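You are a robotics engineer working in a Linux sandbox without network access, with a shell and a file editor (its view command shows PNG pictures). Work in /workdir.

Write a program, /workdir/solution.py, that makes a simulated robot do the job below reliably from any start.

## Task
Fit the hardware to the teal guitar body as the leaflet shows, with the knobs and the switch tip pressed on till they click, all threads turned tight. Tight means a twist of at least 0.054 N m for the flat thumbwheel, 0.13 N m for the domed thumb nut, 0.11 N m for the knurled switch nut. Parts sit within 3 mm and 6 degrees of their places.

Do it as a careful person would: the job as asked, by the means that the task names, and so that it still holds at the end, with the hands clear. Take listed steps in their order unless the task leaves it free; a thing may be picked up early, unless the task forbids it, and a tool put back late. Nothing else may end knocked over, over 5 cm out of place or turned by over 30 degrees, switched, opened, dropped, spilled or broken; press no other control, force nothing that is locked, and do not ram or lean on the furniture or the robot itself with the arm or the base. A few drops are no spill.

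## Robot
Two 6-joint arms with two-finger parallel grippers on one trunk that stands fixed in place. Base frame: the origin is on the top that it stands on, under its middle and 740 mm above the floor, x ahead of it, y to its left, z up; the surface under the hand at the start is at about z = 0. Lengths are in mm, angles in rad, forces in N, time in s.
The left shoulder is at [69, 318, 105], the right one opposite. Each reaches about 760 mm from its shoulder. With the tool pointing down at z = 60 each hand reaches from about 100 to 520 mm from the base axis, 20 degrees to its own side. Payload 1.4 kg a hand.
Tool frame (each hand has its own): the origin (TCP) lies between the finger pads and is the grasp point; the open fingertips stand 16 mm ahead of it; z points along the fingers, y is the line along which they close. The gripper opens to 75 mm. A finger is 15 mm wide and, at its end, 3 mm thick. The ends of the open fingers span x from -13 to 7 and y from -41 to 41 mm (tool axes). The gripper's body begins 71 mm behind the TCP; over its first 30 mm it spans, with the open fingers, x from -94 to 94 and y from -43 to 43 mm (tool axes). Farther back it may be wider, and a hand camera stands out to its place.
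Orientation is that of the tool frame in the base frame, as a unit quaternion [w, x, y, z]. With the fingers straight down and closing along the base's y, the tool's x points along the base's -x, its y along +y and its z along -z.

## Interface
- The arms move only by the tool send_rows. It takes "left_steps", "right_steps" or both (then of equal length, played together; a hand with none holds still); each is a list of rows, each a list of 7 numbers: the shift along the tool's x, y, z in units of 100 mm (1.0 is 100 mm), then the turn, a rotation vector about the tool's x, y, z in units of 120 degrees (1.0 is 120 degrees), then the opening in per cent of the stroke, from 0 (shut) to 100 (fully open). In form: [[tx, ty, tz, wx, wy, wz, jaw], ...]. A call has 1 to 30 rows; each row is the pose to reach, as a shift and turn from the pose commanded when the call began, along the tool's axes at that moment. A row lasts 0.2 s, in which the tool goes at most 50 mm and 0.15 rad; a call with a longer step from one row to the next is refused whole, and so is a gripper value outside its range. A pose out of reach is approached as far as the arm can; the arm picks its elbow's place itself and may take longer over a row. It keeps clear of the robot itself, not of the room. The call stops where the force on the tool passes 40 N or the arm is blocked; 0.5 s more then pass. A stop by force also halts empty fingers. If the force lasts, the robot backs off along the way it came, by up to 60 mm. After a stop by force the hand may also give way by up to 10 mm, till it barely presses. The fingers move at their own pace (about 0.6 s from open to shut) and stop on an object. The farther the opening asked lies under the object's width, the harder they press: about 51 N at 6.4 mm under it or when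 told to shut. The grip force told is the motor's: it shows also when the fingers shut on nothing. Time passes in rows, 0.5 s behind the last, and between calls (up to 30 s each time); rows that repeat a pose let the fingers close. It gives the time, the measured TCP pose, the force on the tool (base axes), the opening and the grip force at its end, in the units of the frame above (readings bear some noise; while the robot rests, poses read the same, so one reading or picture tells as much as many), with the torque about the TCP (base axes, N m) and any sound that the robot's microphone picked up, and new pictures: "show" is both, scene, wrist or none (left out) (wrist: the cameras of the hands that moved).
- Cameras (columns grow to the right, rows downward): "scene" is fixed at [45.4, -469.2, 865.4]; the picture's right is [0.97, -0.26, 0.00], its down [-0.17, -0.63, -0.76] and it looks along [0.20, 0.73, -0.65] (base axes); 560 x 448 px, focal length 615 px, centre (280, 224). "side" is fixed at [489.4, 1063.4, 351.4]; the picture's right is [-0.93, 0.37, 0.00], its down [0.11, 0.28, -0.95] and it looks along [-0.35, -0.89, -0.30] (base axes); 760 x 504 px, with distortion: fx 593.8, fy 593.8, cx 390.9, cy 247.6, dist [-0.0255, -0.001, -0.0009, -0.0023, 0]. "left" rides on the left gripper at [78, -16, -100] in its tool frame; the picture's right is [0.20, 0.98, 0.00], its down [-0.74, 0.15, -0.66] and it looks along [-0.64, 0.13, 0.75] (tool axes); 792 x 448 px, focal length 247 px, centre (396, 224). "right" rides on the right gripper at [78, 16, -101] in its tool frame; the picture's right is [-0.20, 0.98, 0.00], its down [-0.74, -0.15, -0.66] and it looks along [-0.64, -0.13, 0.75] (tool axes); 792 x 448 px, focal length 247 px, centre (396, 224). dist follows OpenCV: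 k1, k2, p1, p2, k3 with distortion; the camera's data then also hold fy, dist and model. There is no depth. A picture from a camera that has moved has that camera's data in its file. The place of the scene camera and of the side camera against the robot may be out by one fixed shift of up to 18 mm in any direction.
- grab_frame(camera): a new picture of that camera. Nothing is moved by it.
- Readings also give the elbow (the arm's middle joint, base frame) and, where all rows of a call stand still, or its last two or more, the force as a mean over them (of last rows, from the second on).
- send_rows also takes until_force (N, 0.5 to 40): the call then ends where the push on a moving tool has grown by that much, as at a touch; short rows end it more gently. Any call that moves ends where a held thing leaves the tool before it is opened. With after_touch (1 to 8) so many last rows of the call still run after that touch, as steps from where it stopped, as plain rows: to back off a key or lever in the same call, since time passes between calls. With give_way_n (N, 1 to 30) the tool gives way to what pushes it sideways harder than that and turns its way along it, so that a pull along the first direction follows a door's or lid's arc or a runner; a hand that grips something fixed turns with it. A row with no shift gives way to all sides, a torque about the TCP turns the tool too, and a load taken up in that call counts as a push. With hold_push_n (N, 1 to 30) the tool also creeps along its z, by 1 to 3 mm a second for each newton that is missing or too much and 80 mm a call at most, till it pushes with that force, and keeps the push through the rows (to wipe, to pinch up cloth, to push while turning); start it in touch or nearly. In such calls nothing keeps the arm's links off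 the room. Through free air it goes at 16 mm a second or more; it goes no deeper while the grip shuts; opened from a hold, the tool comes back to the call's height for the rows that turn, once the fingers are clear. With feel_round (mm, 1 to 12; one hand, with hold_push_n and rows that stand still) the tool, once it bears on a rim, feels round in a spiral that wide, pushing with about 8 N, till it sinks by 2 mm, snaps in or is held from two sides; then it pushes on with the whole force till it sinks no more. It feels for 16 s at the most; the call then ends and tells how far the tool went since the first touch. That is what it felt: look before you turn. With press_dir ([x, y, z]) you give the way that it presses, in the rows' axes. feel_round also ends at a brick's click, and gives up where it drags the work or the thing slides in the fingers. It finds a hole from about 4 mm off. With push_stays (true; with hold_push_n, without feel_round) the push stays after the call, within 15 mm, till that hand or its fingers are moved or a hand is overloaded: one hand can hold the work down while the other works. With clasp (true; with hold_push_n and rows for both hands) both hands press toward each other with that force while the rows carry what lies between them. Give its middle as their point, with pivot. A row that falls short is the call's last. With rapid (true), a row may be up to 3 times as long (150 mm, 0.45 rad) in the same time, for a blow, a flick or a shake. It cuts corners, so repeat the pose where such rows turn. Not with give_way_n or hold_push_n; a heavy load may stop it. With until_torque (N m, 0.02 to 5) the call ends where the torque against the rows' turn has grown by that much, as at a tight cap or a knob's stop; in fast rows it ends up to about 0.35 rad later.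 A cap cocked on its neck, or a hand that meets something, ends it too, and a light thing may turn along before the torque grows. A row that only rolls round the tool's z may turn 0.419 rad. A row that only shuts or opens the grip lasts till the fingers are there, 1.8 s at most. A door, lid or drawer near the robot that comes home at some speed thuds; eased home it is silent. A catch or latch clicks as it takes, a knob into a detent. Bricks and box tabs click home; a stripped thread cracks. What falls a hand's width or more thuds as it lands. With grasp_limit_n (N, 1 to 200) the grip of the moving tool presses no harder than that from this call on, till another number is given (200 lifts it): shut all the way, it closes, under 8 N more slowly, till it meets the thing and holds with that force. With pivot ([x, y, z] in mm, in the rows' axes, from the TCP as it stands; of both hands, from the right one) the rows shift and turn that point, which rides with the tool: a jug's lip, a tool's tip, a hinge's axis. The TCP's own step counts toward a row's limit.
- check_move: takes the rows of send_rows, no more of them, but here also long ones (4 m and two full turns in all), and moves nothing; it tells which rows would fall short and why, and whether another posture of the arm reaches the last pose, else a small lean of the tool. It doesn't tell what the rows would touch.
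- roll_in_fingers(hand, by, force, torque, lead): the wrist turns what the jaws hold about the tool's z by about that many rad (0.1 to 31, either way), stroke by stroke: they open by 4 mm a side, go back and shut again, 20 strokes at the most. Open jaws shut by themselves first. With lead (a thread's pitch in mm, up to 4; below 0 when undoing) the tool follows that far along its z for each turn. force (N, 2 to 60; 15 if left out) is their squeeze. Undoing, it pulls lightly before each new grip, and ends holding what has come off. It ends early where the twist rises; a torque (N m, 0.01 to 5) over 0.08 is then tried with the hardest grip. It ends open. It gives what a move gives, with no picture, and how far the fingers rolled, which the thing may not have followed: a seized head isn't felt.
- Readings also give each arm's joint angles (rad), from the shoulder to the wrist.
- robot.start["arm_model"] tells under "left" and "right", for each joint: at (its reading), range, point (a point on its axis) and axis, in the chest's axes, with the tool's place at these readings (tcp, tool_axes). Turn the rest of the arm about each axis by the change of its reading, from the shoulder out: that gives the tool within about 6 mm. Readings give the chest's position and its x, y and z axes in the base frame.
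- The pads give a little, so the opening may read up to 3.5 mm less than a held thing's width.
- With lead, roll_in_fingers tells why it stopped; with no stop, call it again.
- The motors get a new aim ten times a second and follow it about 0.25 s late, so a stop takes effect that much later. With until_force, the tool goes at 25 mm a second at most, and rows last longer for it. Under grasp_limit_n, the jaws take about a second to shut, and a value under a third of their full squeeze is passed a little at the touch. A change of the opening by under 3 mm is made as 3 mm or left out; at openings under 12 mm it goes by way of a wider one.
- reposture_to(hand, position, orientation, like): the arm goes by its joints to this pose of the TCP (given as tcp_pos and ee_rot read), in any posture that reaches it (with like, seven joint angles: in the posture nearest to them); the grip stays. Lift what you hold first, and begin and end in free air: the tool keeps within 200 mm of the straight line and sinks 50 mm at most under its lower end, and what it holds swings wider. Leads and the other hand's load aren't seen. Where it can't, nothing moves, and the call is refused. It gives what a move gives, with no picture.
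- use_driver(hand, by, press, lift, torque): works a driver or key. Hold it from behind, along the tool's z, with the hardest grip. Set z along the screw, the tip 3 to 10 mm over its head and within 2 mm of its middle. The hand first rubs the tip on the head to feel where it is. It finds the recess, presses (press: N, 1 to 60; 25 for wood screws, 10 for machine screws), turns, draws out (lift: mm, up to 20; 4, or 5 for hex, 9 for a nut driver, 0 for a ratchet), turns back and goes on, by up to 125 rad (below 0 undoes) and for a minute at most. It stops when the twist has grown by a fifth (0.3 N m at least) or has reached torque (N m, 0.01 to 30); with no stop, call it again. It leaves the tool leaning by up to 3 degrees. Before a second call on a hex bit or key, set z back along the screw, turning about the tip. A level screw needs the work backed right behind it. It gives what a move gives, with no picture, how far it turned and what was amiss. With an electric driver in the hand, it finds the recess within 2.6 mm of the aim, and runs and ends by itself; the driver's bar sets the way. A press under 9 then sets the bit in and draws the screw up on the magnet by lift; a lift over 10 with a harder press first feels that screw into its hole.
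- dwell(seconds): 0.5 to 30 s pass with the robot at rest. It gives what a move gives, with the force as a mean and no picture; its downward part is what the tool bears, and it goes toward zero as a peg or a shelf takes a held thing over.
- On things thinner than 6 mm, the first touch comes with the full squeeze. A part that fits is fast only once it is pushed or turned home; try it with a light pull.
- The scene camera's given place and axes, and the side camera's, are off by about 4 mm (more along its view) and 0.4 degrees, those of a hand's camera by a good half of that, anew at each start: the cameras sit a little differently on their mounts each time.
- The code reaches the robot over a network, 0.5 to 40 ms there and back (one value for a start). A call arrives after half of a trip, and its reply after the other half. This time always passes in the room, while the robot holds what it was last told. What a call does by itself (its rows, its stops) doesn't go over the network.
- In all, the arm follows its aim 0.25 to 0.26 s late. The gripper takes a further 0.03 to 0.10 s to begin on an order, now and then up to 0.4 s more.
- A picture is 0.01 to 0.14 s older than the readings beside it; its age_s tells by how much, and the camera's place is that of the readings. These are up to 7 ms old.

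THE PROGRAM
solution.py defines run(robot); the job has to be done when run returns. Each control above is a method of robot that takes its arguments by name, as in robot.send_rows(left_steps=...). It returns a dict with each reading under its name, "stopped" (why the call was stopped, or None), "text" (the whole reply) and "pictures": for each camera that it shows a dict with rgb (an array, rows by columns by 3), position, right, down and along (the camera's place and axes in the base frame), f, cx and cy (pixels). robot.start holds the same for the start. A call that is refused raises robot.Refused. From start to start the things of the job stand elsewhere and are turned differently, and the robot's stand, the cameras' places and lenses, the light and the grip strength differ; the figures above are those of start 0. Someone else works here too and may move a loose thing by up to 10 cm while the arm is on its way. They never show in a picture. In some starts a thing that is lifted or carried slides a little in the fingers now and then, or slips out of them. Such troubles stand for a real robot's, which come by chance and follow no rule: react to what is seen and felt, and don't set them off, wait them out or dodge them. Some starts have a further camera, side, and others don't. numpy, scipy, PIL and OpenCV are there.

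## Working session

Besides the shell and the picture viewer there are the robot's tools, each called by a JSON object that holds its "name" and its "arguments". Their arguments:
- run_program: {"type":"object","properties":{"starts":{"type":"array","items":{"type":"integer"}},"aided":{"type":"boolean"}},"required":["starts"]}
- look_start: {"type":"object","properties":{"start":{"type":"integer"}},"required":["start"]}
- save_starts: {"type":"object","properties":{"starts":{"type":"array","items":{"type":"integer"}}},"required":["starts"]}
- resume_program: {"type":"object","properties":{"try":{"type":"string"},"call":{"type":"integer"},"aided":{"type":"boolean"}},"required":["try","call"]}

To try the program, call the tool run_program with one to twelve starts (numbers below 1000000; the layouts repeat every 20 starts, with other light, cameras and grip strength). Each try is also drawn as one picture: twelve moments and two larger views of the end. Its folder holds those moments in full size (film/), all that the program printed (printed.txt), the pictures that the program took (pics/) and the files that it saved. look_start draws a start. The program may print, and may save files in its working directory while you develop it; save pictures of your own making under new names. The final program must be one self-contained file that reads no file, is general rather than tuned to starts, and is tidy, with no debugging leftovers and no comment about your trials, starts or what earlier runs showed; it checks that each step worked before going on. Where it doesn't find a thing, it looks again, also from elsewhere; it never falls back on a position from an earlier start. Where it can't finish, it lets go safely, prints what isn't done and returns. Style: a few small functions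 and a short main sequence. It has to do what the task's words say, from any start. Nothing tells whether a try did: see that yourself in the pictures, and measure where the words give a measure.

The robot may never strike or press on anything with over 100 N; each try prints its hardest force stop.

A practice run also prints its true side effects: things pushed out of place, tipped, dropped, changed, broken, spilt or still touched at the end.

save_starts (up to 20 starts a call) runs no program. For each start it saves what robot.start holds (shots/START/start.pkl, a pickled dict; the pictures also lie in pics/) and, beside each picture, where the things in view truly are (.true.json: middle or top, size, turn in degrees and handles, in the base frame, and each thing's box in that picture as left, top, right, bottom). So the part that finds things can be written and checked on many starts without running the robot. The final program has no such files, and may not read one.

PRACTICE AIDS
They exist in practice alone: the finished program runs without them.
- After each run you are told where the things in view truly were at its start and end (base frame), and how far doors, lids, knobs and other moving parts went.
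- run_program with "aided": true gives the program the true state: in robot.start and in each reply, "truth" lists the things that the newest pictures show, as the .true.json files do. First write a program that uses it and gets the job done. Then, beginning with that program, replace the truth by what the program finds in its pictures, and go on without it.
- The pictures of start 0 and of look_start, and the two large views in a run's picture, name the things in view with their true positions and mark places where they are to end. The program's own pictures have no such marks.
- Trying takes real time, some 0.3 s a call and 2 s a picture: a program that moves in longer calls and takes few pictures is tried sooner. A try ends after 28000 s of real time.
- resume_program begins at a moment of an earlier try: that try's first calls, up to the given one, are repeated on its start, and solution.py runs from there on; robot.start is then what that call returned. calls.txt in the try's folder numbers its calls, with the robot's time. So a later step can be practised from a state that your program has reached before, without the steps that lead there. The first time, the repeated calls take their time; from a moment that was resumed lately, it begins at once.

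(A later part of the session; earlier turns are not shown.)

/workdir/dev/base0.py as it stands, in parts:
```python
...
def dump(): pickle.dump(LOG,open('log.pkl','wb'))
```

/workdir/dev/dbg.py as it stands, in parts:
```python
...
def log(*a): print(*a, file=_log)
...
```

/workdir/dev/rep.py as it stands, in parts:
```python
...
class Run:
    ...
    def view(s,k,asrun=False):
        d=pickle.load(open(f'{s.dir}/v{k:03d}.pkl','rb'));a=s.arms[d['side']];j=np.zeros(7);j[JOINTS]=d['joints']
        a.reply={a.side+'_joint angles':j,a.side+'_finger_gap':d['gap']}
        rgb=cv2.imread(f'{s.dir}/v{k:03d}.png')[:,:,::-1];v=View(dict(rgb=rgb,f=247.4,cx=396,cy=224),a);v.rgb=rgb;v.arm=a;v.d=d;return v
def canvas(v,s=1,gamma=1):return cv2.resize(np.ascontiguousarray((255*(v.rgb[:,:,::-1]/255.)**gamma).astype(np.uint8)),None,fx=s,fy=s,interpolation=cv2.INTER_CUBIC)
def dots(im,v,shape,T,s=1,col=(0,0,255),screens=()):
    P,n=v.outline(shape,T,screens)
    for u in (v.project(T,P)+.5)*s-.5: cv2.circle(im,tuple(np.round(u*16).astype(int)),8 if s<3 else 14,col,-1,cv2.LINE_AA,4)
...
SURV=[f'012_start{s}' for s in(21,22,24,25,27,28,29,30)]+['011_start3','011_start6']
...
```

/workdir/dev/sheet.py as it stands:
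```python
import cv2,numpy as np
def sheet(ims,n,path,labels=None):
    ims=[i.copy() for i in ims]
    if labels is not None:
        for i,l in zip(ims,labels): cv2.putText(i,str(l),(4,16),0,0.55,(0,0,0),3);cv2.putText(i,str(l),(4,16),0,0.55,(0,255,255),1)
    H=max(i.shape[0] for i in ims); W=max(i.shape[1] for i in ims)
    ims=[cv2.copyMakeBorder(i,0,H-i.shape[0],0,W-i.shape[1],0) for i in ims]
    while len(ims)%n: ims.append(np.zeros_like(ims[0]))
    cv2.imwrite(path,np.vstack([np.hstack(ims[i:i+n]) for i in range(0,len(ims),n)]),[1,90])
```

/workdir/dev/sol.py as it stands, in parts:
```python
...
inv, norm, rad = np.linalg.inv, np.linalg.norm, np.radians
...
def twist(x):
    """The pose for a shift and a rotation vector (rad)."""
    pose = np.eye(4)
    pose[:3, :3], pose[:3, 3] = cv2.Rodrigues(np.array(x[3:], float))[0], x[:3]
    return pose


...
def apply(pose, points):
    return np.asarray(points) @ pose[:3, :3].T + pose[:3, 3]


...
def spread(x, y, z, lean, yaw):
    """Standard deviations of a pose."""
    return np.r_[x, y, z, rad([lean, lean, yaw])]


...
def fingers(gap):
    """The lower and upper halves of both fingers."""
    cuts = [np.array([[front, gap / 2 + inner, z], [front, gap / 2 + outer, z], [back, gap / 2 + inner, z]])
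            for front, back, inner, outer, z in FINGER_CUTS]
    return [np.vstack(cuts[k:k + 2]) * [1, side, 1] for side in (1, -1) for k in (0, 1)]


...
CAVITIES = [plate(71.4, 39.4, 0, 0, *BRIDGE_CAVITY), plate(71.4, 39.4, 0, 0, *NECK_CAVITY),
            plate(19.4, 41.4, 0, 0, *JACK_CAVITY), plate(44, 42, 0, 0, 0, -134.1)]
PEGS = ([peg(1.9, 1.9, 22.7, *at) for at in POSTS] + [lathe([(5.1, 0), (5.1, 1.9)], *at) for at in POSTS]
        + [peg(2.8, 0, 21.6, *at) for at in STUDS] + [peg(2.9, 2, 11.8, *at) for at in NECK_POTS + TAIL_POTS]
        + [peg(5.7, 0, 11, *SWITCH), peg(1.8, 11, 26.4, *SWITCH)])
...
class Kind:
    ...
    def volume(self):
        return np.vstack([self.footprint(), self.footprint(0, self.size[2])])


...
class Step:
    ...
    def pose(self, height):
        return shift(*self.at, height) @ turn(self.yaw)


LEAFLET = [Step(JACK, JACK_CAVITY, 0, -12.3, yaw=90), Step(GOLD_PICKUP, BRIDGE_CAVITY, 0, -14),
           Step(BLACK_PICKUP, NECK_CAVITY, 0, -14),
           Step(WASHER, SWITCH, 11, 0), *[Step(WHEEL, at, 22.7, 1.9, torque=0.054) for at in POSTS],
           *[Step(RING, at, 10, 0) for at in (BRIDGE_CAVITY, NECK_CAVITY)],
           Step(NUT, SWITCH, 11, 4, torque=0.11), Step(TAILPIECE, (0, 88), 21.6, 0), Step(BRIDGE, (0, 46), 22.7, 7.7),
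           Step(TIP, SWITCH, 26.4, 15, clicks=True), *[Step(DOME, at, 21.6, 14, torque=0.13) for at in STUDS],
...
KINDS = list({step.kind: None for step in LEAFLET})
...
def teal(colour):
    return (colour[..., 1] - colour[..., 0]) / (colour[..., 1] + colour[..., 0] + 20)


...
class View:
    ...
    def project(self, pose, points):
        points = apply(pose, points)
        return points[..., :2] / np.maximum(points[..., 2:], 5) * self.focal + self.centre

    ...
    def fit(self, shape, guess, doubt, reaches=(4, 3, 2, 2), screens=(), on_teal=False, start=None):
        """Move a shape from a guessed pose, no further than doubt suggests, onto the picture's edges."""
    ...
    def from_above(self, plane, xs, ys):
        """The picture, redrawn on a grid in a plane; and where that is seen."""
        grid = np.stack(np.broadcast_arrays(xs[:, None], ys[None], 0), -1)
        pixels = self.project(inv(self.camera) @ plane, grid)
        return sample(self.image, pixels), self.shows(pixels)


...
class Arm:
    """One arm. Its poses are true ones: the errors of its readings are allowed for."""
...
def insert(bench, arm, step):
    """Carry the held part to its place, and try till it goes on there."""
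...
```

View /workdir/runs/025_start47/film.png

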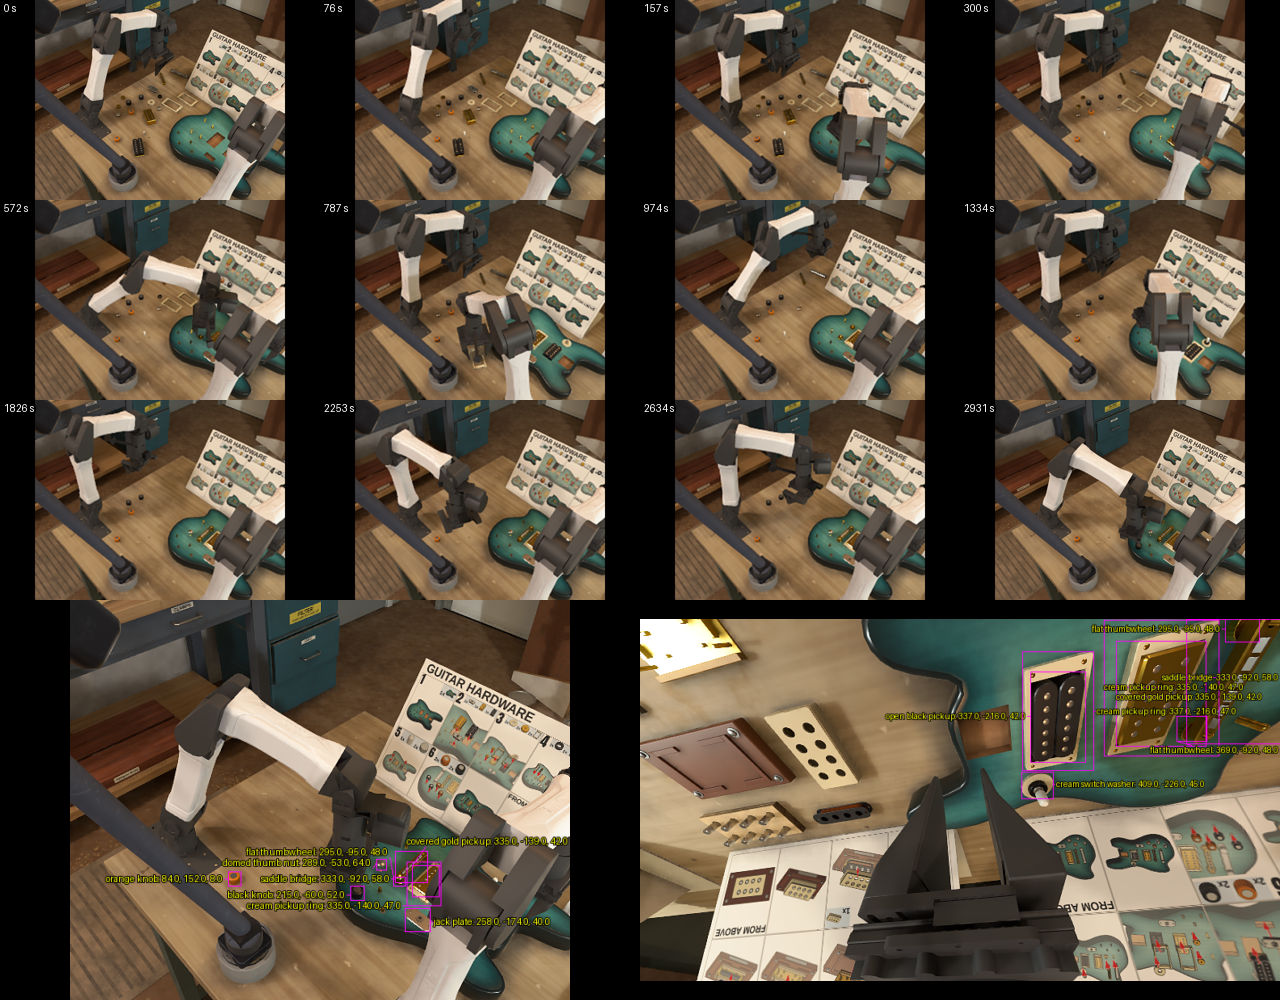

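```bash
cd /workdir && sed -n '713,752p' /tmp/a.txt | cut -c1-130 | grep -v "check left"; echo; sed -n '787,820p' /tmp/a.txt | cut -c1-130 | uniq -c | grep -v "check left"; sed -n '1213,1235p' /tmp/b.txt | cut -c1-150
```

```text
CHECKPOINT 968 14 orange knob 
 arm left 0
 cpu 1.4
 #982 t=1139.7 rows l n=3 z=83.9 Fz=1.9 gap=37.6 left hand out of reach, approached as far as the arm can: row 2 (row 2: the arm w
v239 spot [166.78 299.67 2.42 0.01 0.01 -0.03] score 0.95 moved [ 0.21 -1.37] 0
 #984 t=1140.5 rows l n=5 z=82.5 Fz=0.1 gap=37.6 left hand out of reach, approached as far as the arm can: row 1 (row 1: the arm w
 #985 t=1141.2 rows l n=10 z=82.5 Fz=1.1 gap=37.6 left hand out of reach, approached as far as the arm can: row 1 (row 1: the arm 
 #986 t=1142.0 rows l n=5 push3 z=82.5 Fz=0.0 gap=37.6 left hand out of reach, approached as far as the arm can: row 1 (row 1: the
 #987 t=1142.7 rows l n=5 push3 z=82.5 Fz=0.8 gap=37.6 left hand out of reach, approached as far as the arm can: row 1 (row 1: the
v240 part [166.2 299.63 2.82 0. -0. 40.84] like 0.95
 landed False [-0.32 2. ]
 #989 t=1143.5 rows l n=5 z=80.0 Fz=0.8 gap=37.6 left hand out of reach, approached as far as the arm can: row 1 (row 1: the arm w
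 #990 t=1144.2 rows l n=10 z=80.0 Fz=-0.2 gap=37.6 left hand out of reach, approached as far as the arm can: row 1 (row 1: the arm
 #991 t=1145.0 rows l n=5 push3 z=80.0 Fz=-0.4 gap=37.6 left hand out of reach, approached as far as the arm can: row 1 (row 1: th
 #992 t=1145.7 rows l n=5 push3 z=80.0 Fz=0.8 gap=37.6 left hand out of reach, approached as far as the arm can: row 1 (row 1: the
v241 part [166.05 299.75 2.82 0. 0. 40.84] like 0.95
 landed False [0.1 1.68]
 #994 t=1146.5 rows l n=5 z=80.0 Fz=0.2 gap=37.6 left hand out of reach, approached as far as the arm can: row 1 (row 1: the arm w
 #995 t=1147.3 rows l n=10 z=80.0 Fz=0.7 gap=37.6 left hand out of reach, approached as far as the arm can: row 1 (row 1: the arm 
 #996 t=1148.0 rows l n=5 push3 z=79.9 Fz=-0.1 gap=37.6 left hand out of reach, approached as far as the arm can: row 1 (row 1: th
 #997 t=1148.7 rows l n=5 push3 z=79.9 Fz=0.1 gap=37.6 left hand out of reach, approached as far as the arm can: row 1 (row 1: the
v242 part [166.17 299.69 2.82 0. -0. 40.84] like 0.95
 landed False [0.04 1.73]
 #999 t=1149.5 rows l n=5 z=79.9 Fz=0.9 gap=37.6 left hand out of reach, approached as far as the arm can: row 1 (row 1: the arm w
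 #1000 t=1150.3 rows l n=10 z=79.9 Fz=-0.1 gap=37.6 left hand out of reach, approached as far as the arm can: row 1 (row 1: the ar
 #1001 t=1151.0 rows l n=5 push3 z=79.9 Fz=0.2 gap=37.6 left hand out of reach, approached as far as the arm can: row 1 (row 1: th
 #1002 t=1151.7 rows l n=5 push3 z=79.9 Fz=0.6 gap=37.6 left hand out of reach, approached as far as the arm can: row 1 (row 1: th
v243 part [166.22 299.7 2.82 0. 0. 40.84] like 0.95
 landed False [-0. 1.75]
TROUBLE the fingers do not get round the orange knob
 arm left 0

      1 CHECKPOINT 1046 15 orange knob 
      1  arm left 0
      1 v255 cpu 1.6
      1 v256 cpu 2.2
      1 v257 cpu 2.1
      1 v258 cpu 2.1
      1 v259 cpu 2.0
      1 v260 cpu 2.3
      1 v261 cpu 1.9
      1 v262 cpu 1.9
      1 v263 cpu 1.7
      1 v264 cpu 1.9
      1 v265 cpu 1.6
      1 v266 cpu 2.2
      1  cpu 1.7
      1 TROUBLE a pose is out of reach
      1  arm left 0
v566TROUBLE the orange knob is no longer where it was
 arm left 0
 check left hand would fall short: row 1, 2, 3 (row 1: the arm would meet the robot's body; short by 232.0 mm and 1.6
 check left hand would fall short: row 1, 2, 3 (row 1: the arm would meet the robot's body; short by 241.0 mm and 1.5
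 check left hand would fall short: row 1, 2, 3 (row 1: the arm would meet the robot's body; short by 228.0 mm and 1.8
 check left hand would fall short: row 1, 2, 3 (row 1: the arm would meet the robot's body; short by 245.0 mm and 1.3
 cpu 1.1
 check left hand would fall short: row 1, 2, 3 (row 1: the arm would meet the robot's body; short by 232.0 mm and 1.6
 check left hand would fall short: row 1, 2, 3 (row 1: the arm would meet the robot's body; short by 241.0 mm and 1.5
 check left hand would fall short: row 1, 2, 3 (row 1: the arm would meet the robot's body; short by 228.0 mm and 1.8
 check left hand would fall short: row 1, 2, 3 (row 1: the arm would meet the robot's body; short by 245.0 mm and 1.3
 check left hand would fall short: row 1, 2, 3 (row 1: the arm would meet the robot's body; short by 220.0 mm and 1.9
 check left hand would fall short: row 1, 2, 3 (row 1: the arm would meet the robot's body; short by 244.0 mm and 1.1
 check left hand would fall short: row 1, 2, 3 (row 1: the arm would meet the robot's body; short by 161.0 mm and 1.5
 check left hand would fall short: row 1, 2, 3 (row 1: the arm would meet the robot's body; short by 239.0 mm and 0.9
 check left hand would fall short: row 1, 2, 3 (row 1: the arm would meet the robot's body; short by 190.0 mm and 1.7
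 check left hand would fall short: row 1, 2, 3 (row 1: the arm would meet the robot's body; short by 230.0 mm and 0.6
 check left hand would fall short: row 1, 2, 3 (row 1: the arm would meet the robot's body; short by 187.0 mm and 1.5
 check left hand would fall short: row 1, 2, 3 (row 1: the arm would meet the robot's body; short by 148.0 mm and 0.3
 check left hand would fall short: row 1, 2, 3 (row 1: the arm would meet the robot's body; short by 185.0 mm and 1.4
 check left hand would fall short: row 1, 2, 3 (row 1: the arm would meet the robot's body; short by 155.0 mm and 0.2
 check left hand would fall short: row 1, 2, 3 (row 1: the arm would meet the robot's body; short by 185.0 mm and 1.2
 check left hand would fall short: row 1, 2, 3 (row 1: the arm would meet the robot's body; short by 162.0 mm and 0.0
```

```bash
cd /workdir && sed -n '148,178p' /tmp/b.txt | cut -c1-130; sed -n '207,224p' /tmp/b.txt | cut -c1-130;  sed -n '260,277p' /tmp/b.txt | cut -c1-130; sed -n '300,311p' /tmp/b.txt | cut -c1-130; cat dev/vw.py
```

```text
CHECKPOINT 235 3 washer 
 arm right 0
v69 spot [329.25 218.17 -1.01 0.01 0.02 -0.03] score 0.90 moved [ 0.43 -1. ] 0
 #244 t=261.5 rows l n=5 push3 z=16.0 Fz=3.4 gap=47.2 
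v70 part [329.92 217.81 -1.09 0. 0. 42.32] like 0.86
 landed True [-1.14 -0.02]
v71 held [ 1.15 0. -0.09] [ 1.03 -0.24 -0.09 0.17 -0.2 -0. ] like 0.76 sup 0.81
 #254 t=270.5 rows l n=6 push3 z=18.1 Fz=4.7 gap=30.8 
 check right hand would fall short: row 1, 2, 3 (row 1: the arm would meet the other arm; short by 153.0 mm and 0.593
v72 spot [168.62 1.35 6.15 -0. 0.01 -0.05] score 0.92 moved [0.48 2.24] 0
 #265 t=283.8 rows r n=5 push3 z=21.1 Fz=3.5 gap=47.2 
v73 part [166.33 2.02 6.14 0. 0. 30. ] like 0.89
 landed True [-0.91 -3.09]
v74 held [ 0.91 0. -0.09] [ 1.19 0.08 -0.09 0.22 -0.1 -0. ] like 0.84 sup 0.92
CHECKPOINT 269 3 washer held
 ease 0.32275424687056775 108
v75 body [ 349.27 -134.06 43.75 -0.24 -0.02 -0.19] edges 170 sup 0.69
v76 body [ 350.08 -136.35 45.31 0.09 -0.49 -0.17] edges 155 sup 0.70
v77 body [ 349.87 -137.17 44.72 0.05 -0.13 -0.27] edges 143 sup 0.78
 off [-1.18 -0.57 0.11 -0.34 0.34 -0.2 ]
 #280 t=296.6 rows r n=4 push4 z=68.9 Fz=4.7 gap=30.4 
v78 body [ 350.33 -136.67 43.92 -0.09 -0.02 -0.3 ] edges 145 sup 0.78
 AT [0. 0.] [ 0.7 -0.59 11.29] in hand [0.78 0.48 0.01]
v79 body [ 350.48 -136.55 45.11 0.18 -0.42 -0.29] edges 154 sup 0.73
v80 body [ 349.64 -136.47 45.02 0.12 -0.21 -0.18] edges 143 sup 0.78
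 off [ 0.79 -0.11 0.64 0.05 0.16 0.16]
 #289 t=304.0 rows r n=4 push4 z=68.8 Fz=4.1 gap=30.4 
v81 body [ 350.06 -136.45 43.75 -0.1 -0.02 -0.23] edges 146 sup 0.78
 AT [-0.5 0. ] [-0.12 0.7 11.16] in hand [-0.71 0.1 -0. ]
v82 body [ 350.37 -136.83 45.03 0.11 -0.44 -0.25] edges 149 sup 0.73
v83 body [ 349.72 -136.28 44.19 -0.05 -0.02 -0.2 ] edges 139 sup 0.78
TROUBLE the washer does not go on
 #341 t=348.0 rows r n=6 push3 z=18.8 Fz=0.7 gap=30.4 
 arm right 0
v97 spot [ 149.51 -122.11 5.38 -0.02 0.02 0.12] score 0.92 moved [-0.9 -0.99] 0
 #351 t=360.2 rows r n=5 push3 z=20.4 Fz=1.1 gap=48.4 
v98 part [ 149.05 -121.35 4.77 0. 0. 180. ] like 0.90
 landed True [ 1.3 -1.2]
v99 held [-1.3 0. -0.08] [-0.65 0.19 -0.08 0.14 0.28 0. ] like 0.90 sup 0.92
CHECKPOINT 355 3 washer held
 ease 0.32327253546622603 108
v100 body [ 350.57 -138.44 45. 0.03 -0.41 -0.43] edges 165 sup 0.62
v101 body [ 350.03 -136.57 44.74 0.05 -0.42 -0.22] edges 157 sup 0.75
v102 body [ 349.93 -137.07 44.84 0.06 -0.13 -0.22] edges 140 sup 0.76
 off [-0.39 -0.67 0.02 -0.23 0.09 -0.53]
 #366 t=372.7 rows r n=4 push4 z=69.9 Fz=4.7 gap=32.4 
v103 body [ 349.5 -136.6 43.83 -0.09 -0. -0.19] edges 147 sup 0.78
 AT [0. 0.] [ 0.76 0.33 12.12] in hand [-0.09 0.82 0.01]
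v104 body [ 350.05 -136.53 44.89 0.12 -0.35 -0.28] edges 159 sup 0.73
TROUBLE the washer does not go on
 #427 t=423.6 rows r n=6 push3 z=23.5 Fz=0.9 gap=32.4 
 arm right 0
v122 spot [ 149.01 -120.41 4.65 -0.02 0.02 -0.11] score 0.94 moved [-0.38 0.31] 0
 #437 t=432.9 rows r n=5 push3 z=19.0 Fz=2.1 gap=48.4 
v123 part [ 149.47 -119.47 3.51 0. 0. 90. ] like 0.92
 landed True [-1.83 -0.2 ]
v124 held [ 1.83 0. -0.08] [ 2.14 0.07 -0.08 0.16 -0.11 0. ] like 0.90 sup 0.90
CHECKPOINT 441 3 washer held
 ease 0.3256160109090833 108
v125 body [ 350.62 -138.15 44.76 0.15 -0.21 -0.61] edges 154 sup 0.64
v126 body [ 350.45 -136.7 45.11 0.13 -0.43 -0.24] edges 146 sup 0.73
v127 body [ 350.22 -136.22 45.12 0.24 -0.36 -0.2 ] edges 141 sup 0.77
 off [-1.4 0.28 11.65 -0.75 1. -0.16]
 #452 t=446.0 rows r n=4 push4 z=84.3 Fz=7.2 gap=32.4 
v128 body [ 350.37 -136.27 44.89 0.32 -0.29 -0.27] edges 136 sup 0.78
 AT [0. 0.] [ 0.29 -1.93 26.05] in hand [ 1.93 -0.32 0.04]
v129 body [ 349.89 -136.64 45.07 0.11 -0.43 -0.2 ] edges 152 sup 0.73
 AT [-0.5 -0.5] [-0.45 0.05 11.32] in hand [-0.18 -0.41 -0. ]
v141 body [ 350.08 -136.88 44.87 0.05 -0.45 -0.3 ] edges 153 sup 0.71
v142 body [ 349.7 -136.67 43.96 -0.08 0.01 -0.3 ] edges 139 sup 0.78
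 off [ 1.1 -0.07 -1.33 0.12 -0.09 0.05]
 #497 t=482.3 rows r n=4 push4 z=63.4 Fz=0.6 gap=32.4 
v143 body [ 349.86 -136.57 44.12 -0.16 0. -0.22] edges 154 sup 0.79
 AT [0. 1.5] [-0.04 3.13 5.59] in hand [-2.99 0.93 0.01]
 #499 t=483.6 rows r n=3 push5 z=58.7 Fz=3.7 gap=32.4 
 at [0.18 3.8 0.94]
v144 body [ 347.59 -138. 45.47 -0.46 -0.84 1.01] edges 187 sup 0.60
 sits [[ 0.85 0.85 0.71 0.7 0.29 0.23]
 [-0.18 0.03 5.04 5.57 10.33 12. ]]
from rep import *
# usage: vw.py run k1 k2 ... : crops round the fingertips
R=Run(sys.argv[1]);ims=[];ks=[int(k) for k in sys.argv[2:]]
for k in ks:
    v=R.view(k);im=canvas(v,2,.75);u=v.project(inv(v.arm.mount),[0,0,0])*2
    ims.append(cv2.getRectSubPix(im,(300,260),(float(u[0]),float(u[1])+20)))
sheet(ims,min(5,len(ks)),'../view/a.jpg',[str(k) for k in ks])
```

```bash
cd /workdir/dev && cat rep.py; cat eng.py | head -40
```

```text
from sol import *
from sheet import sheet
import pickle,glob,time,sys,re
np.set_printoptions(precision=2,suppress=True,linewidth=200)
def show(T): return untwist(T)*[1,1,1,57.296,57.296,57.296]
class Rob: pass
class Run:
    def __init__(s,name):
        s.dir=glob.glob(f'../runs/{name}*')[0];r=Rob();r.start=pickle.load(open(s.dir+'/start.pkl','rb'));s.arms={h:Arm(r,h) for h in('left','right')}
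        try:
            s.body,cal,s.ncal=pickle.load(open(s.dir+'/cal.pkl','rb'))
            for a,(e,m) in zip(s.arms.values(),cal):a.errors,a.mount=e,m
        except FileNotFoundError: pass
        s.n=len(glob.glob(s.dir+'/v*.png'))
    def view(s,k,asrun=False):
        d=pickle.load(open(f'{s.dir}/v{k:03d}.pkl','rb'));a=s.arms[d['side']];j=np.zeros(7);j[JOINTS]=d['joints']
        a.reply={a.side+'_joint angles':j,a.side+'_finger_gap':d['gap']}
        rgb=cv2.imread(f'{s.dir}/v{k:03d}.png')[:,:,::-1];v=View(dict(rgb=rgb,f=247.4,cx=396,cy=224),a);v.rgb=rgb;v.arm=a;v.d=d;return v
def canvas(v,s=1,gamma=1):return cv2.resize(np.ascontiguousarray((255*(v.rgb[:,:,::-1]/255.)**gamma).astype(np.uint8)),None,fx=s,fy=s,interpolation=cv2.INTER_CUBIC)
def dots(im,v,shape,T,s=1,col=(0,0,255),screens=()):
    P,n=v.outline(shape,T,screens)
    for u in (v.project(T,P)+.5)*s-.5: cv2.circle(im,tuple(np.round(u*16).astype(int)),8 if s<3 else 14,col,-1,cv2.LINE_AA,4)
import json
NAMES={'open black pickup':'black pickup','cream pickup ring':'ring','covered gold pickup':'gold pickup','saddle bridge':'bridge','tailpiece':'tailpiece','jack plate':'jack plate','cream switch washer':'washer','flat thumbwheel':'thumbwheel','domed thumb nut':'domed nut','black knob':'black knob','orange knob':'orange knob'}
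def truth(start):
    out={}
    for f in glob.glob(f'../shots/{start%20}/pics/*.true.json'):
        for t in json.load(open(f))['things']:
            if t['name'] in NAMES: out[(t['name'],*t['centre'])]=(NAMES[t['name']],shift(*t['centre'][:2])@turn(t['yaw']+(90 if t['size'][1]>t['size'][0]+5 else 0)),t['size'][2])
    return list(out.values())
SURV=[f'012_start{s}' for s in(21,22,24,25,27,28,29,30)]+['011_start3','011_start6']
def startof(R):return int(R.dir.split('start')[-1])
import numpy as np, cv2
from scipy.spatial.transform import Rotation as Rot
def pose(R=np.eye(3),p=(0,0,0)):
    T=np.eye(4);T[:3,:3]=R;T[:3,3]=p;return T
def twist(x): return pose(Rot.from_rotvec(x[3:]).as_matrix(),x[:3])
def untwist(T): return np.r_[T[:3,3],Rot.from_matrix(T[:3,:3]).as_rotvec()]
def app(T,P): return np.asarray(P)@T[:3,:3].T+T[:3,3]
inv=np.linalg.inv
def campose(pic): return pose(Rot.from_matrix(np.c_[pic['right'],pic['down'],pic['along']]).as_matrix(),pic['position'])
F,CX,CY=247.4,395.5,223.5
def project(Q): return Q[...,:2]/np.maximum(Q[...,2:],1)*F+[CX,CY]
def circle(r,z,x=0,y=0,n=36):
    a=np.arange(n)*2*np.pi/n; return np.c_[x+r*np.cos(a),y+r*np.sin(a),np.full(n,z)]
def rrect(a,b,z,r=0,x=0,y=0):
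    if r==0: return np.array([[x+s*a/2,y+t*b/2,z] for s,t in [(1,1),(-1,1),(-1,-1),(1,-1)]])
    out=[]
    for k,(s,t) in enumerate([(1,1),(-1,1),(-1,-1),(1,-1)]):
        an=(k+np.linspace(0,1,7))*np.pi/2
        out.append(np.c_[x+s*(a/2-r)+r*np.cos(an),y+t*(b/2-r)+r*np.sin(an),np.full(7,z)])
    return np.vstack(out)
def turned(prof,x=0,y=0): return np.vstack([circle(r,z,x,y) for r,z in prof])
def hull_samples(P,T,step=3.):
    """returns i,j,t, uv, n"""
    uv=project(app(T,P)); h=cv2.convexHull(uv.astype(np.float32),returnPoints=False).ravel()
    i,j=h,np.roll(h,-1); e=uv[j]-uv[i]; L=np.hypot(*e.T); c=np.r_[0,np.cumsum(L)]
    s=np.arange(step/2,min(c[-1],6000),step); k=np.searchsorted(c,s)-1; t=(s-c[k])/L[k]
    n=np.c_[e[k,1],-e[k,0]]/L[k,None]
    return i[k],j[k],t,n,uv[h]
def profiles(img,uv,n,r,side=1.0):
    o=np.arange(-r,r+.01,.5); t=np.c_[-n[:,1],n[:,0]]; acc=0
    for s in (-side,0,side):
        g=((uv+s*t)[:,None]+o[None,:,None]*n[:,None]).astype(np.float32)
        acc=acc+cv2.remap(img,g[...,0],g[...,1],cv2.INTER_LINEAR,borderMode=cv2.BORDER_REPLICATE)
    return o,acc/3
def teal(c): return (c[...,1]-c[...,0])/(c[...,1]+c[...,0]+20)
def edges(img,uv,n,r,gate=None):
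    o,p=profiles(img,uv,n,r+3)
    g=np.linalg.norm(p[:,2:]-p[:,:-2],axis=2)[:,4:-4]; o=o[5:-5]
    ins,out=p[:,1:-9],p[:,9:-1]
    s=g/(20+(ins+out).mean(2)/2)**.5
```

```bash
cd /workdir/dev && cat > ov.py <<'E'
from rep import *
# usage: ov.py run nfitted k... : overlay of fingers, load and body
R=Run(sys.argv[1]);nf=int(sys.argv[2]);ims=[];ks=[int(k) for k in sys.argv[3:]]
KN={k.name:k for k in KINDS}
txt=open(R.dir+'/log.txt').read()
for k in ks:
    v=R.view(k);S=4;im=canvas(v,S,.75);a=v.arm
    m=re.search(r'\[view %d\]\n\s+body \[(.*?)\]'%k,txt)
    if m:
        x=np.array(m.group(1).split(),float);B=inv(v.camera)@twist(x/[1,1,1,57.296,57.296,57.296])
        dots(im,v,CAVITIES+PEGS,B,S,(0,255,255),[apply(s.pose(s.seat),s.kind.volume()) for s in LEAFLET[:nf]])
    v.hidden[:]=0;v.hidden[270:]=1
    dots(im,v,fingers(v.gap),inv(a.mount),S,(0,255,0))
    v=R.view(k)
    if v.d['load']:dots(im,v,KN[v.d['load'][0]].shape,inv(a.mount)@v.d['load'][1],S)
    u=v.project(inv(a.mount),[0,0,0])*S
    ims.append(cv2.getRectSubPix(im,(560,440),(float(u[0]),float(u[1])+20)))
sheet(ims,min(3,len(ks)),'../view/a.jpg',[str(k) for k in ks])
E
python3 ov.py 025_start47 3 74 77 78 124 142 143; python3 - <<'E'
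import sys;sys.path.insert(0,'/workdir/dev')
from rep import *
for n in ['025_start43','025_start47','022_start42','022_start35']:
    R=Run(n)
    for s,a in R.arms.items():
        b=Arm(a.robot,s);print(n,s,(a.mount-b.mount)[:3,3],np.degrees(a.errors[:6]),a.errors[12:18]*[1,1,1,57,57,57])
E
```

```text
025_start43 left [0.91 0.33 1.04] [ 2.07 -0.3  -0.5  -2.92 -0.61  3.27] [-0.2  -0.11 -0.03  0.06  0.14  0.04]
025_start43 right [-2.23  1.5   2.43] [-2.54 -0.37 -0.05  2.37  1.29 -0.45] [ 0.03 -0.02  0.05  0.1  -0.27  0.  ]
025_start47 left [ 2.25 -2.85 -1.91] [ 0.35  0.32  0.43 -0.9   0.95  0.83] [-0.03 -0.23 -0.   -0.09 -0.06 -0.04]
025_start47 right [ 0.52  1.29 -3.08] [ 0.54 -0.58  0.08 -1.54  0.2  -0.43] [-0.23 -0.06 -0.02  0.16  0.1  -0.01]
022_start42 left [-1.04 -1.73  0.84] [ 0.97 -0.38 -0.51  1.23  1.1  -2.38] [ 0.05 -0.15  0.06 -0.05  0.   -0.1 ]
022_start42 right [ 1.01  1.44 -1.66] [-1.15  0.32 -0.15  2.59 -0.67  0.31] [ 0.28  0.06  0.05  0.05 -0.19  0.01]
022_start35 left [ 2.66  2.2  -0.58] [-0.13  0.2  -0.31  2.12 -0.48  0.36] [-0.01  0.02  0.04  0.06  0.06  0.01]
022_start35 right [-3.42 -1.    2.68] [-0.11 -0.1  -0.67  3.35  2.45  0.64] [-0.19 -0.02  0.07 -0.06  0.14 -0.02]
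```

View /workdir/view/a.jpg

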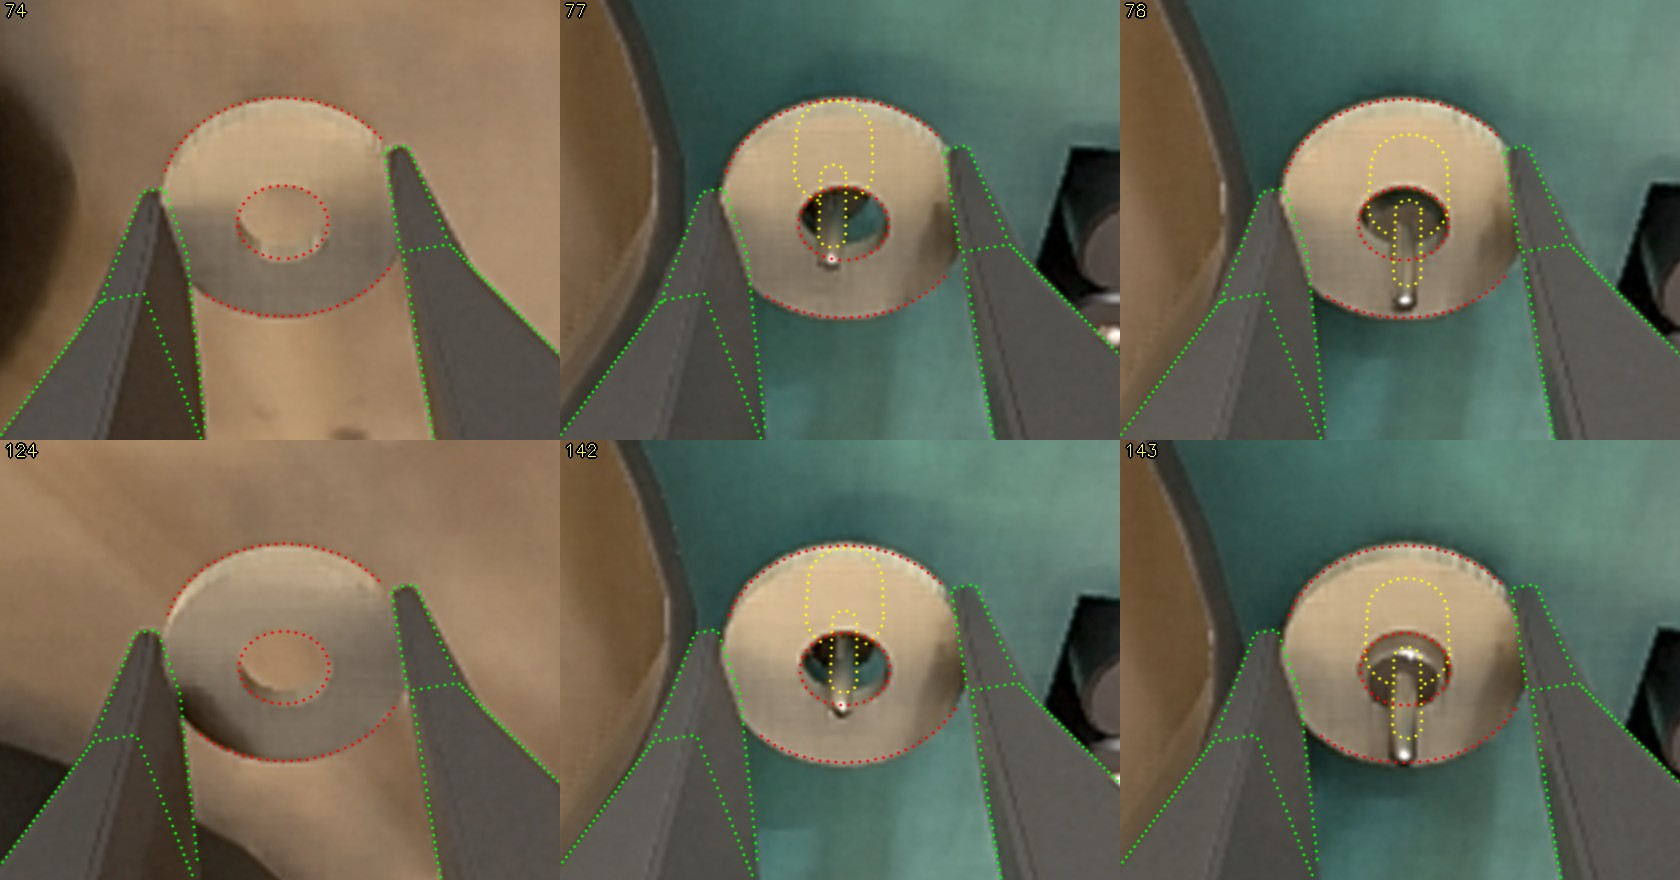

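```bash
cd /workdir/dev && cat > ovb.py <<'E'
from rep import *
# usage: ovb.py run nfitted k... : overlay of the logged body
R=Run(sys.argv[1]);ims=[]
txt=open(R.dir+'/log.txt').read()
for spec in sys.argv[2:]:
    k,nf=map(int,spec.split(':'))
    v=R.view(k);S=2;im=canvas(v,S,.75);a=v.arm
    m=re.search(r'\[view %d\]\n\s+body \[(.*?)\]'%k,txt)
    x=np.array(m.group(1).split(),float);B=inv(v.camera)@twist(x/[1,1,1,57.296,57.296,57.296])
    dots(im,v,CAVITIES+PEGS,B,S,(0,255,255),[apply(s.pose(s.seat),s.kind.volume()) for s in LEAFLET[:nf]])
    ims.append(im[:640])
sheet(ims,1,'../view/a.jpg',sys.argv[2:])
E
python3 ovb.py 025_start47 78:3; cp ../view/a.jpg ../view/b.jpg; python3 ovb.py 025_start43 189:13
```

```text
(no output)
```

View /workdir/view/b.jpg

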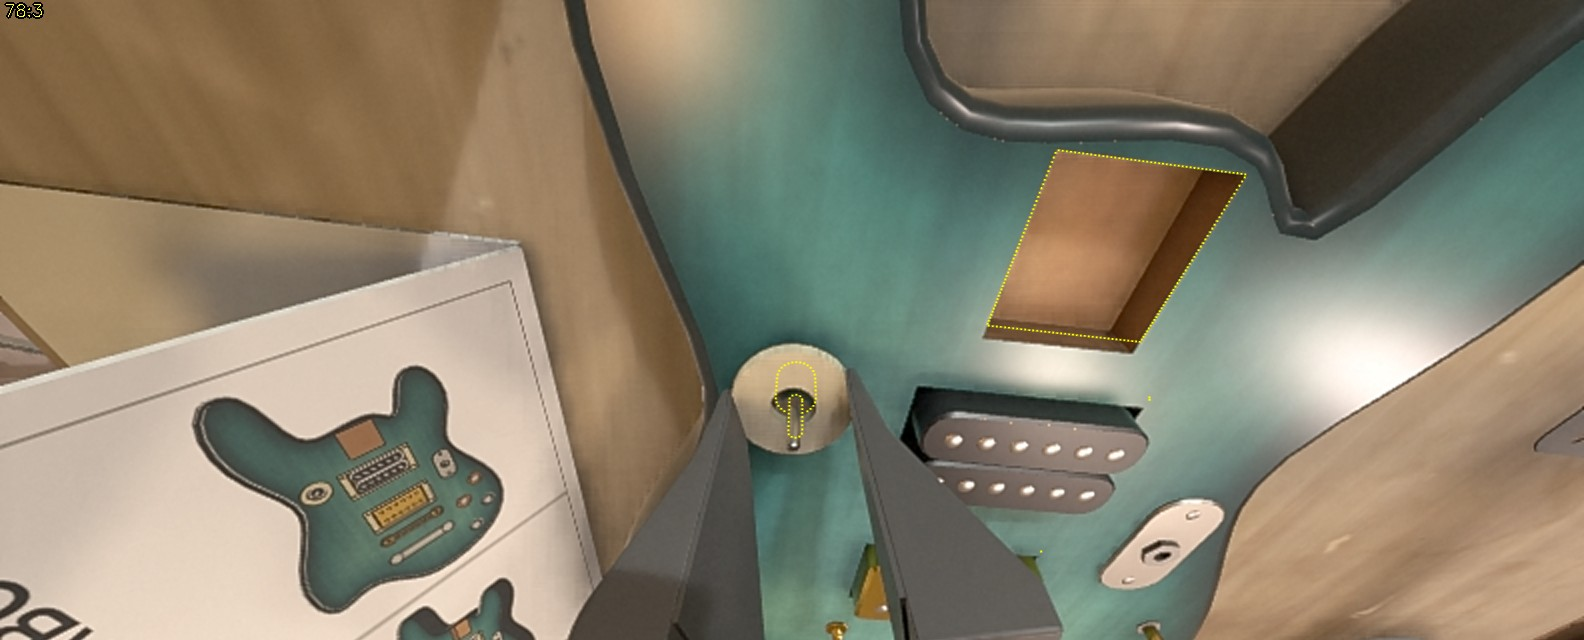

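View /workdir/view/a.jpg

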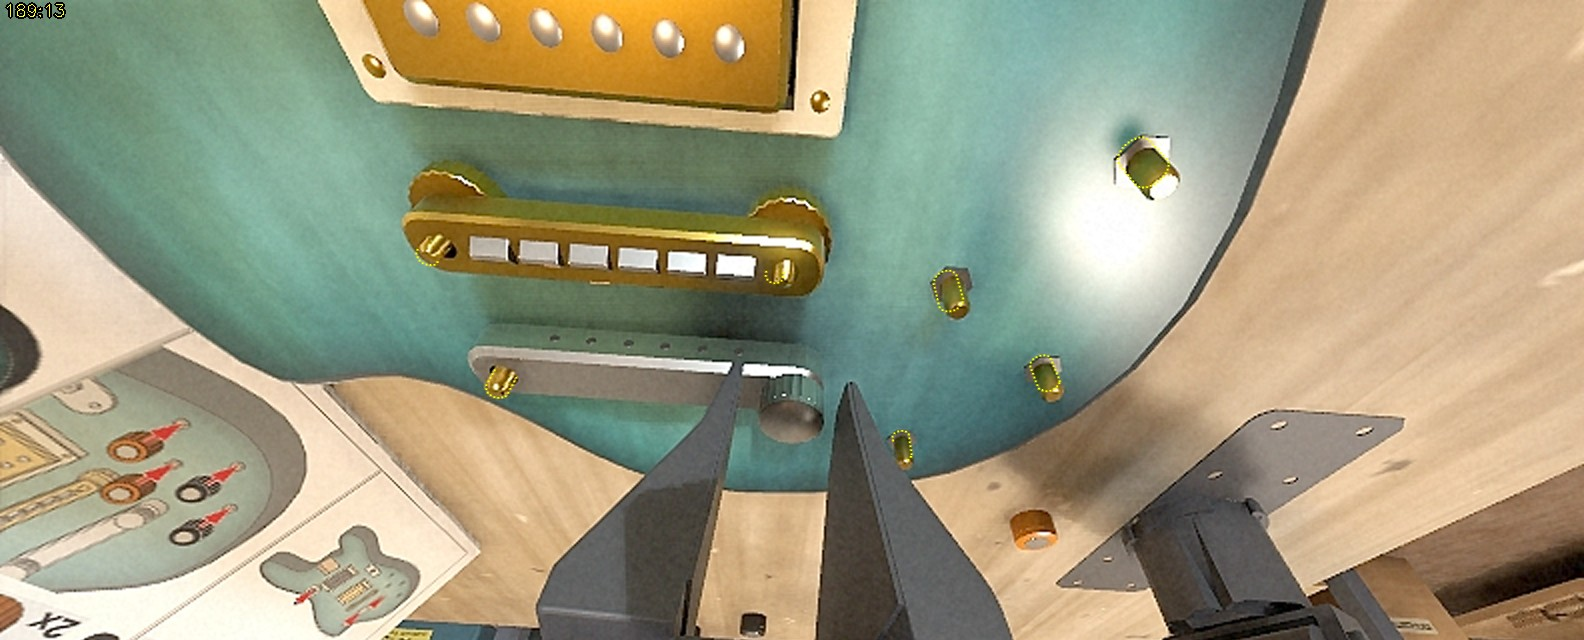

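```bash
cd /workdir/dev && cat > rim0.py <<'E'
from rep import *
import os
views=[]
CAV=CAVITIES[:3]
for name in ['025_start43','025_start47','022_start42','022_start35']+SURV[:8]:
    R=Run(name)
    for k in range(1,min(R.n,27)+1):
        v=R.view(k);guess=inv(v.camera)@R.body;doubt=spread(15,15,15,5,5)
        f=v.fit(CAV,guess,doubt,(9,7,5,4),PEGS,True);f=v.fit(CAV+PEGS,guess,doubt,(4,3,2,2),on_teal=True,start=f.pose)
        if f.edges>200 and f.support>0.6: views.append((name,k,f.pose,f.edges))
print(len(views));pickle.dump(views,open('/tmp/bodyviews.pkl','wb'))
xs,ys=np.arange(-170,170,.4),np.arange(-280,190,.4);st=[];runs={}
for name,k,P,e in views[:70]:
    R=runs.setdefault(name,Run(name));v=R.view(k);c,seen=v.from_above(v.camera@P,xs,ys)
    cam=inv(P)[:3,3];d=np.hypot(xs[:,None]-cam[0],ys[None]-cam[1])
    c=c/np.median(c[seen&(teal(c)>.1)],0)*[70,130,125];c[~seen|(d>230)]=np.nan;st.append(c.astype(np.float16))
m=np.nan_to_num(np.nanmedian(np.array(st[::2],np.float32),0));cv2.imwrite('../view/mosaic.png',np.clip(m,0,255)[:,:,::-1].astype(np.uint8))
E
time python3 rim0.py 2>&1 | tail -3
```

```text
/workdir/dev/rim0.py:17: RuntimeWarning: All-NaN slice encountered
  m=np.nan_to_num(np.nanmedian(np.array(st[::2],np.float32),0));cv2.imwrite('../view/mosaic.png',np.clip(m,0,255)[:,:,::-1].astype(np.uint8))
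190
real	0m33.298s
user	0m29.507s
sys	0m4.298s
```

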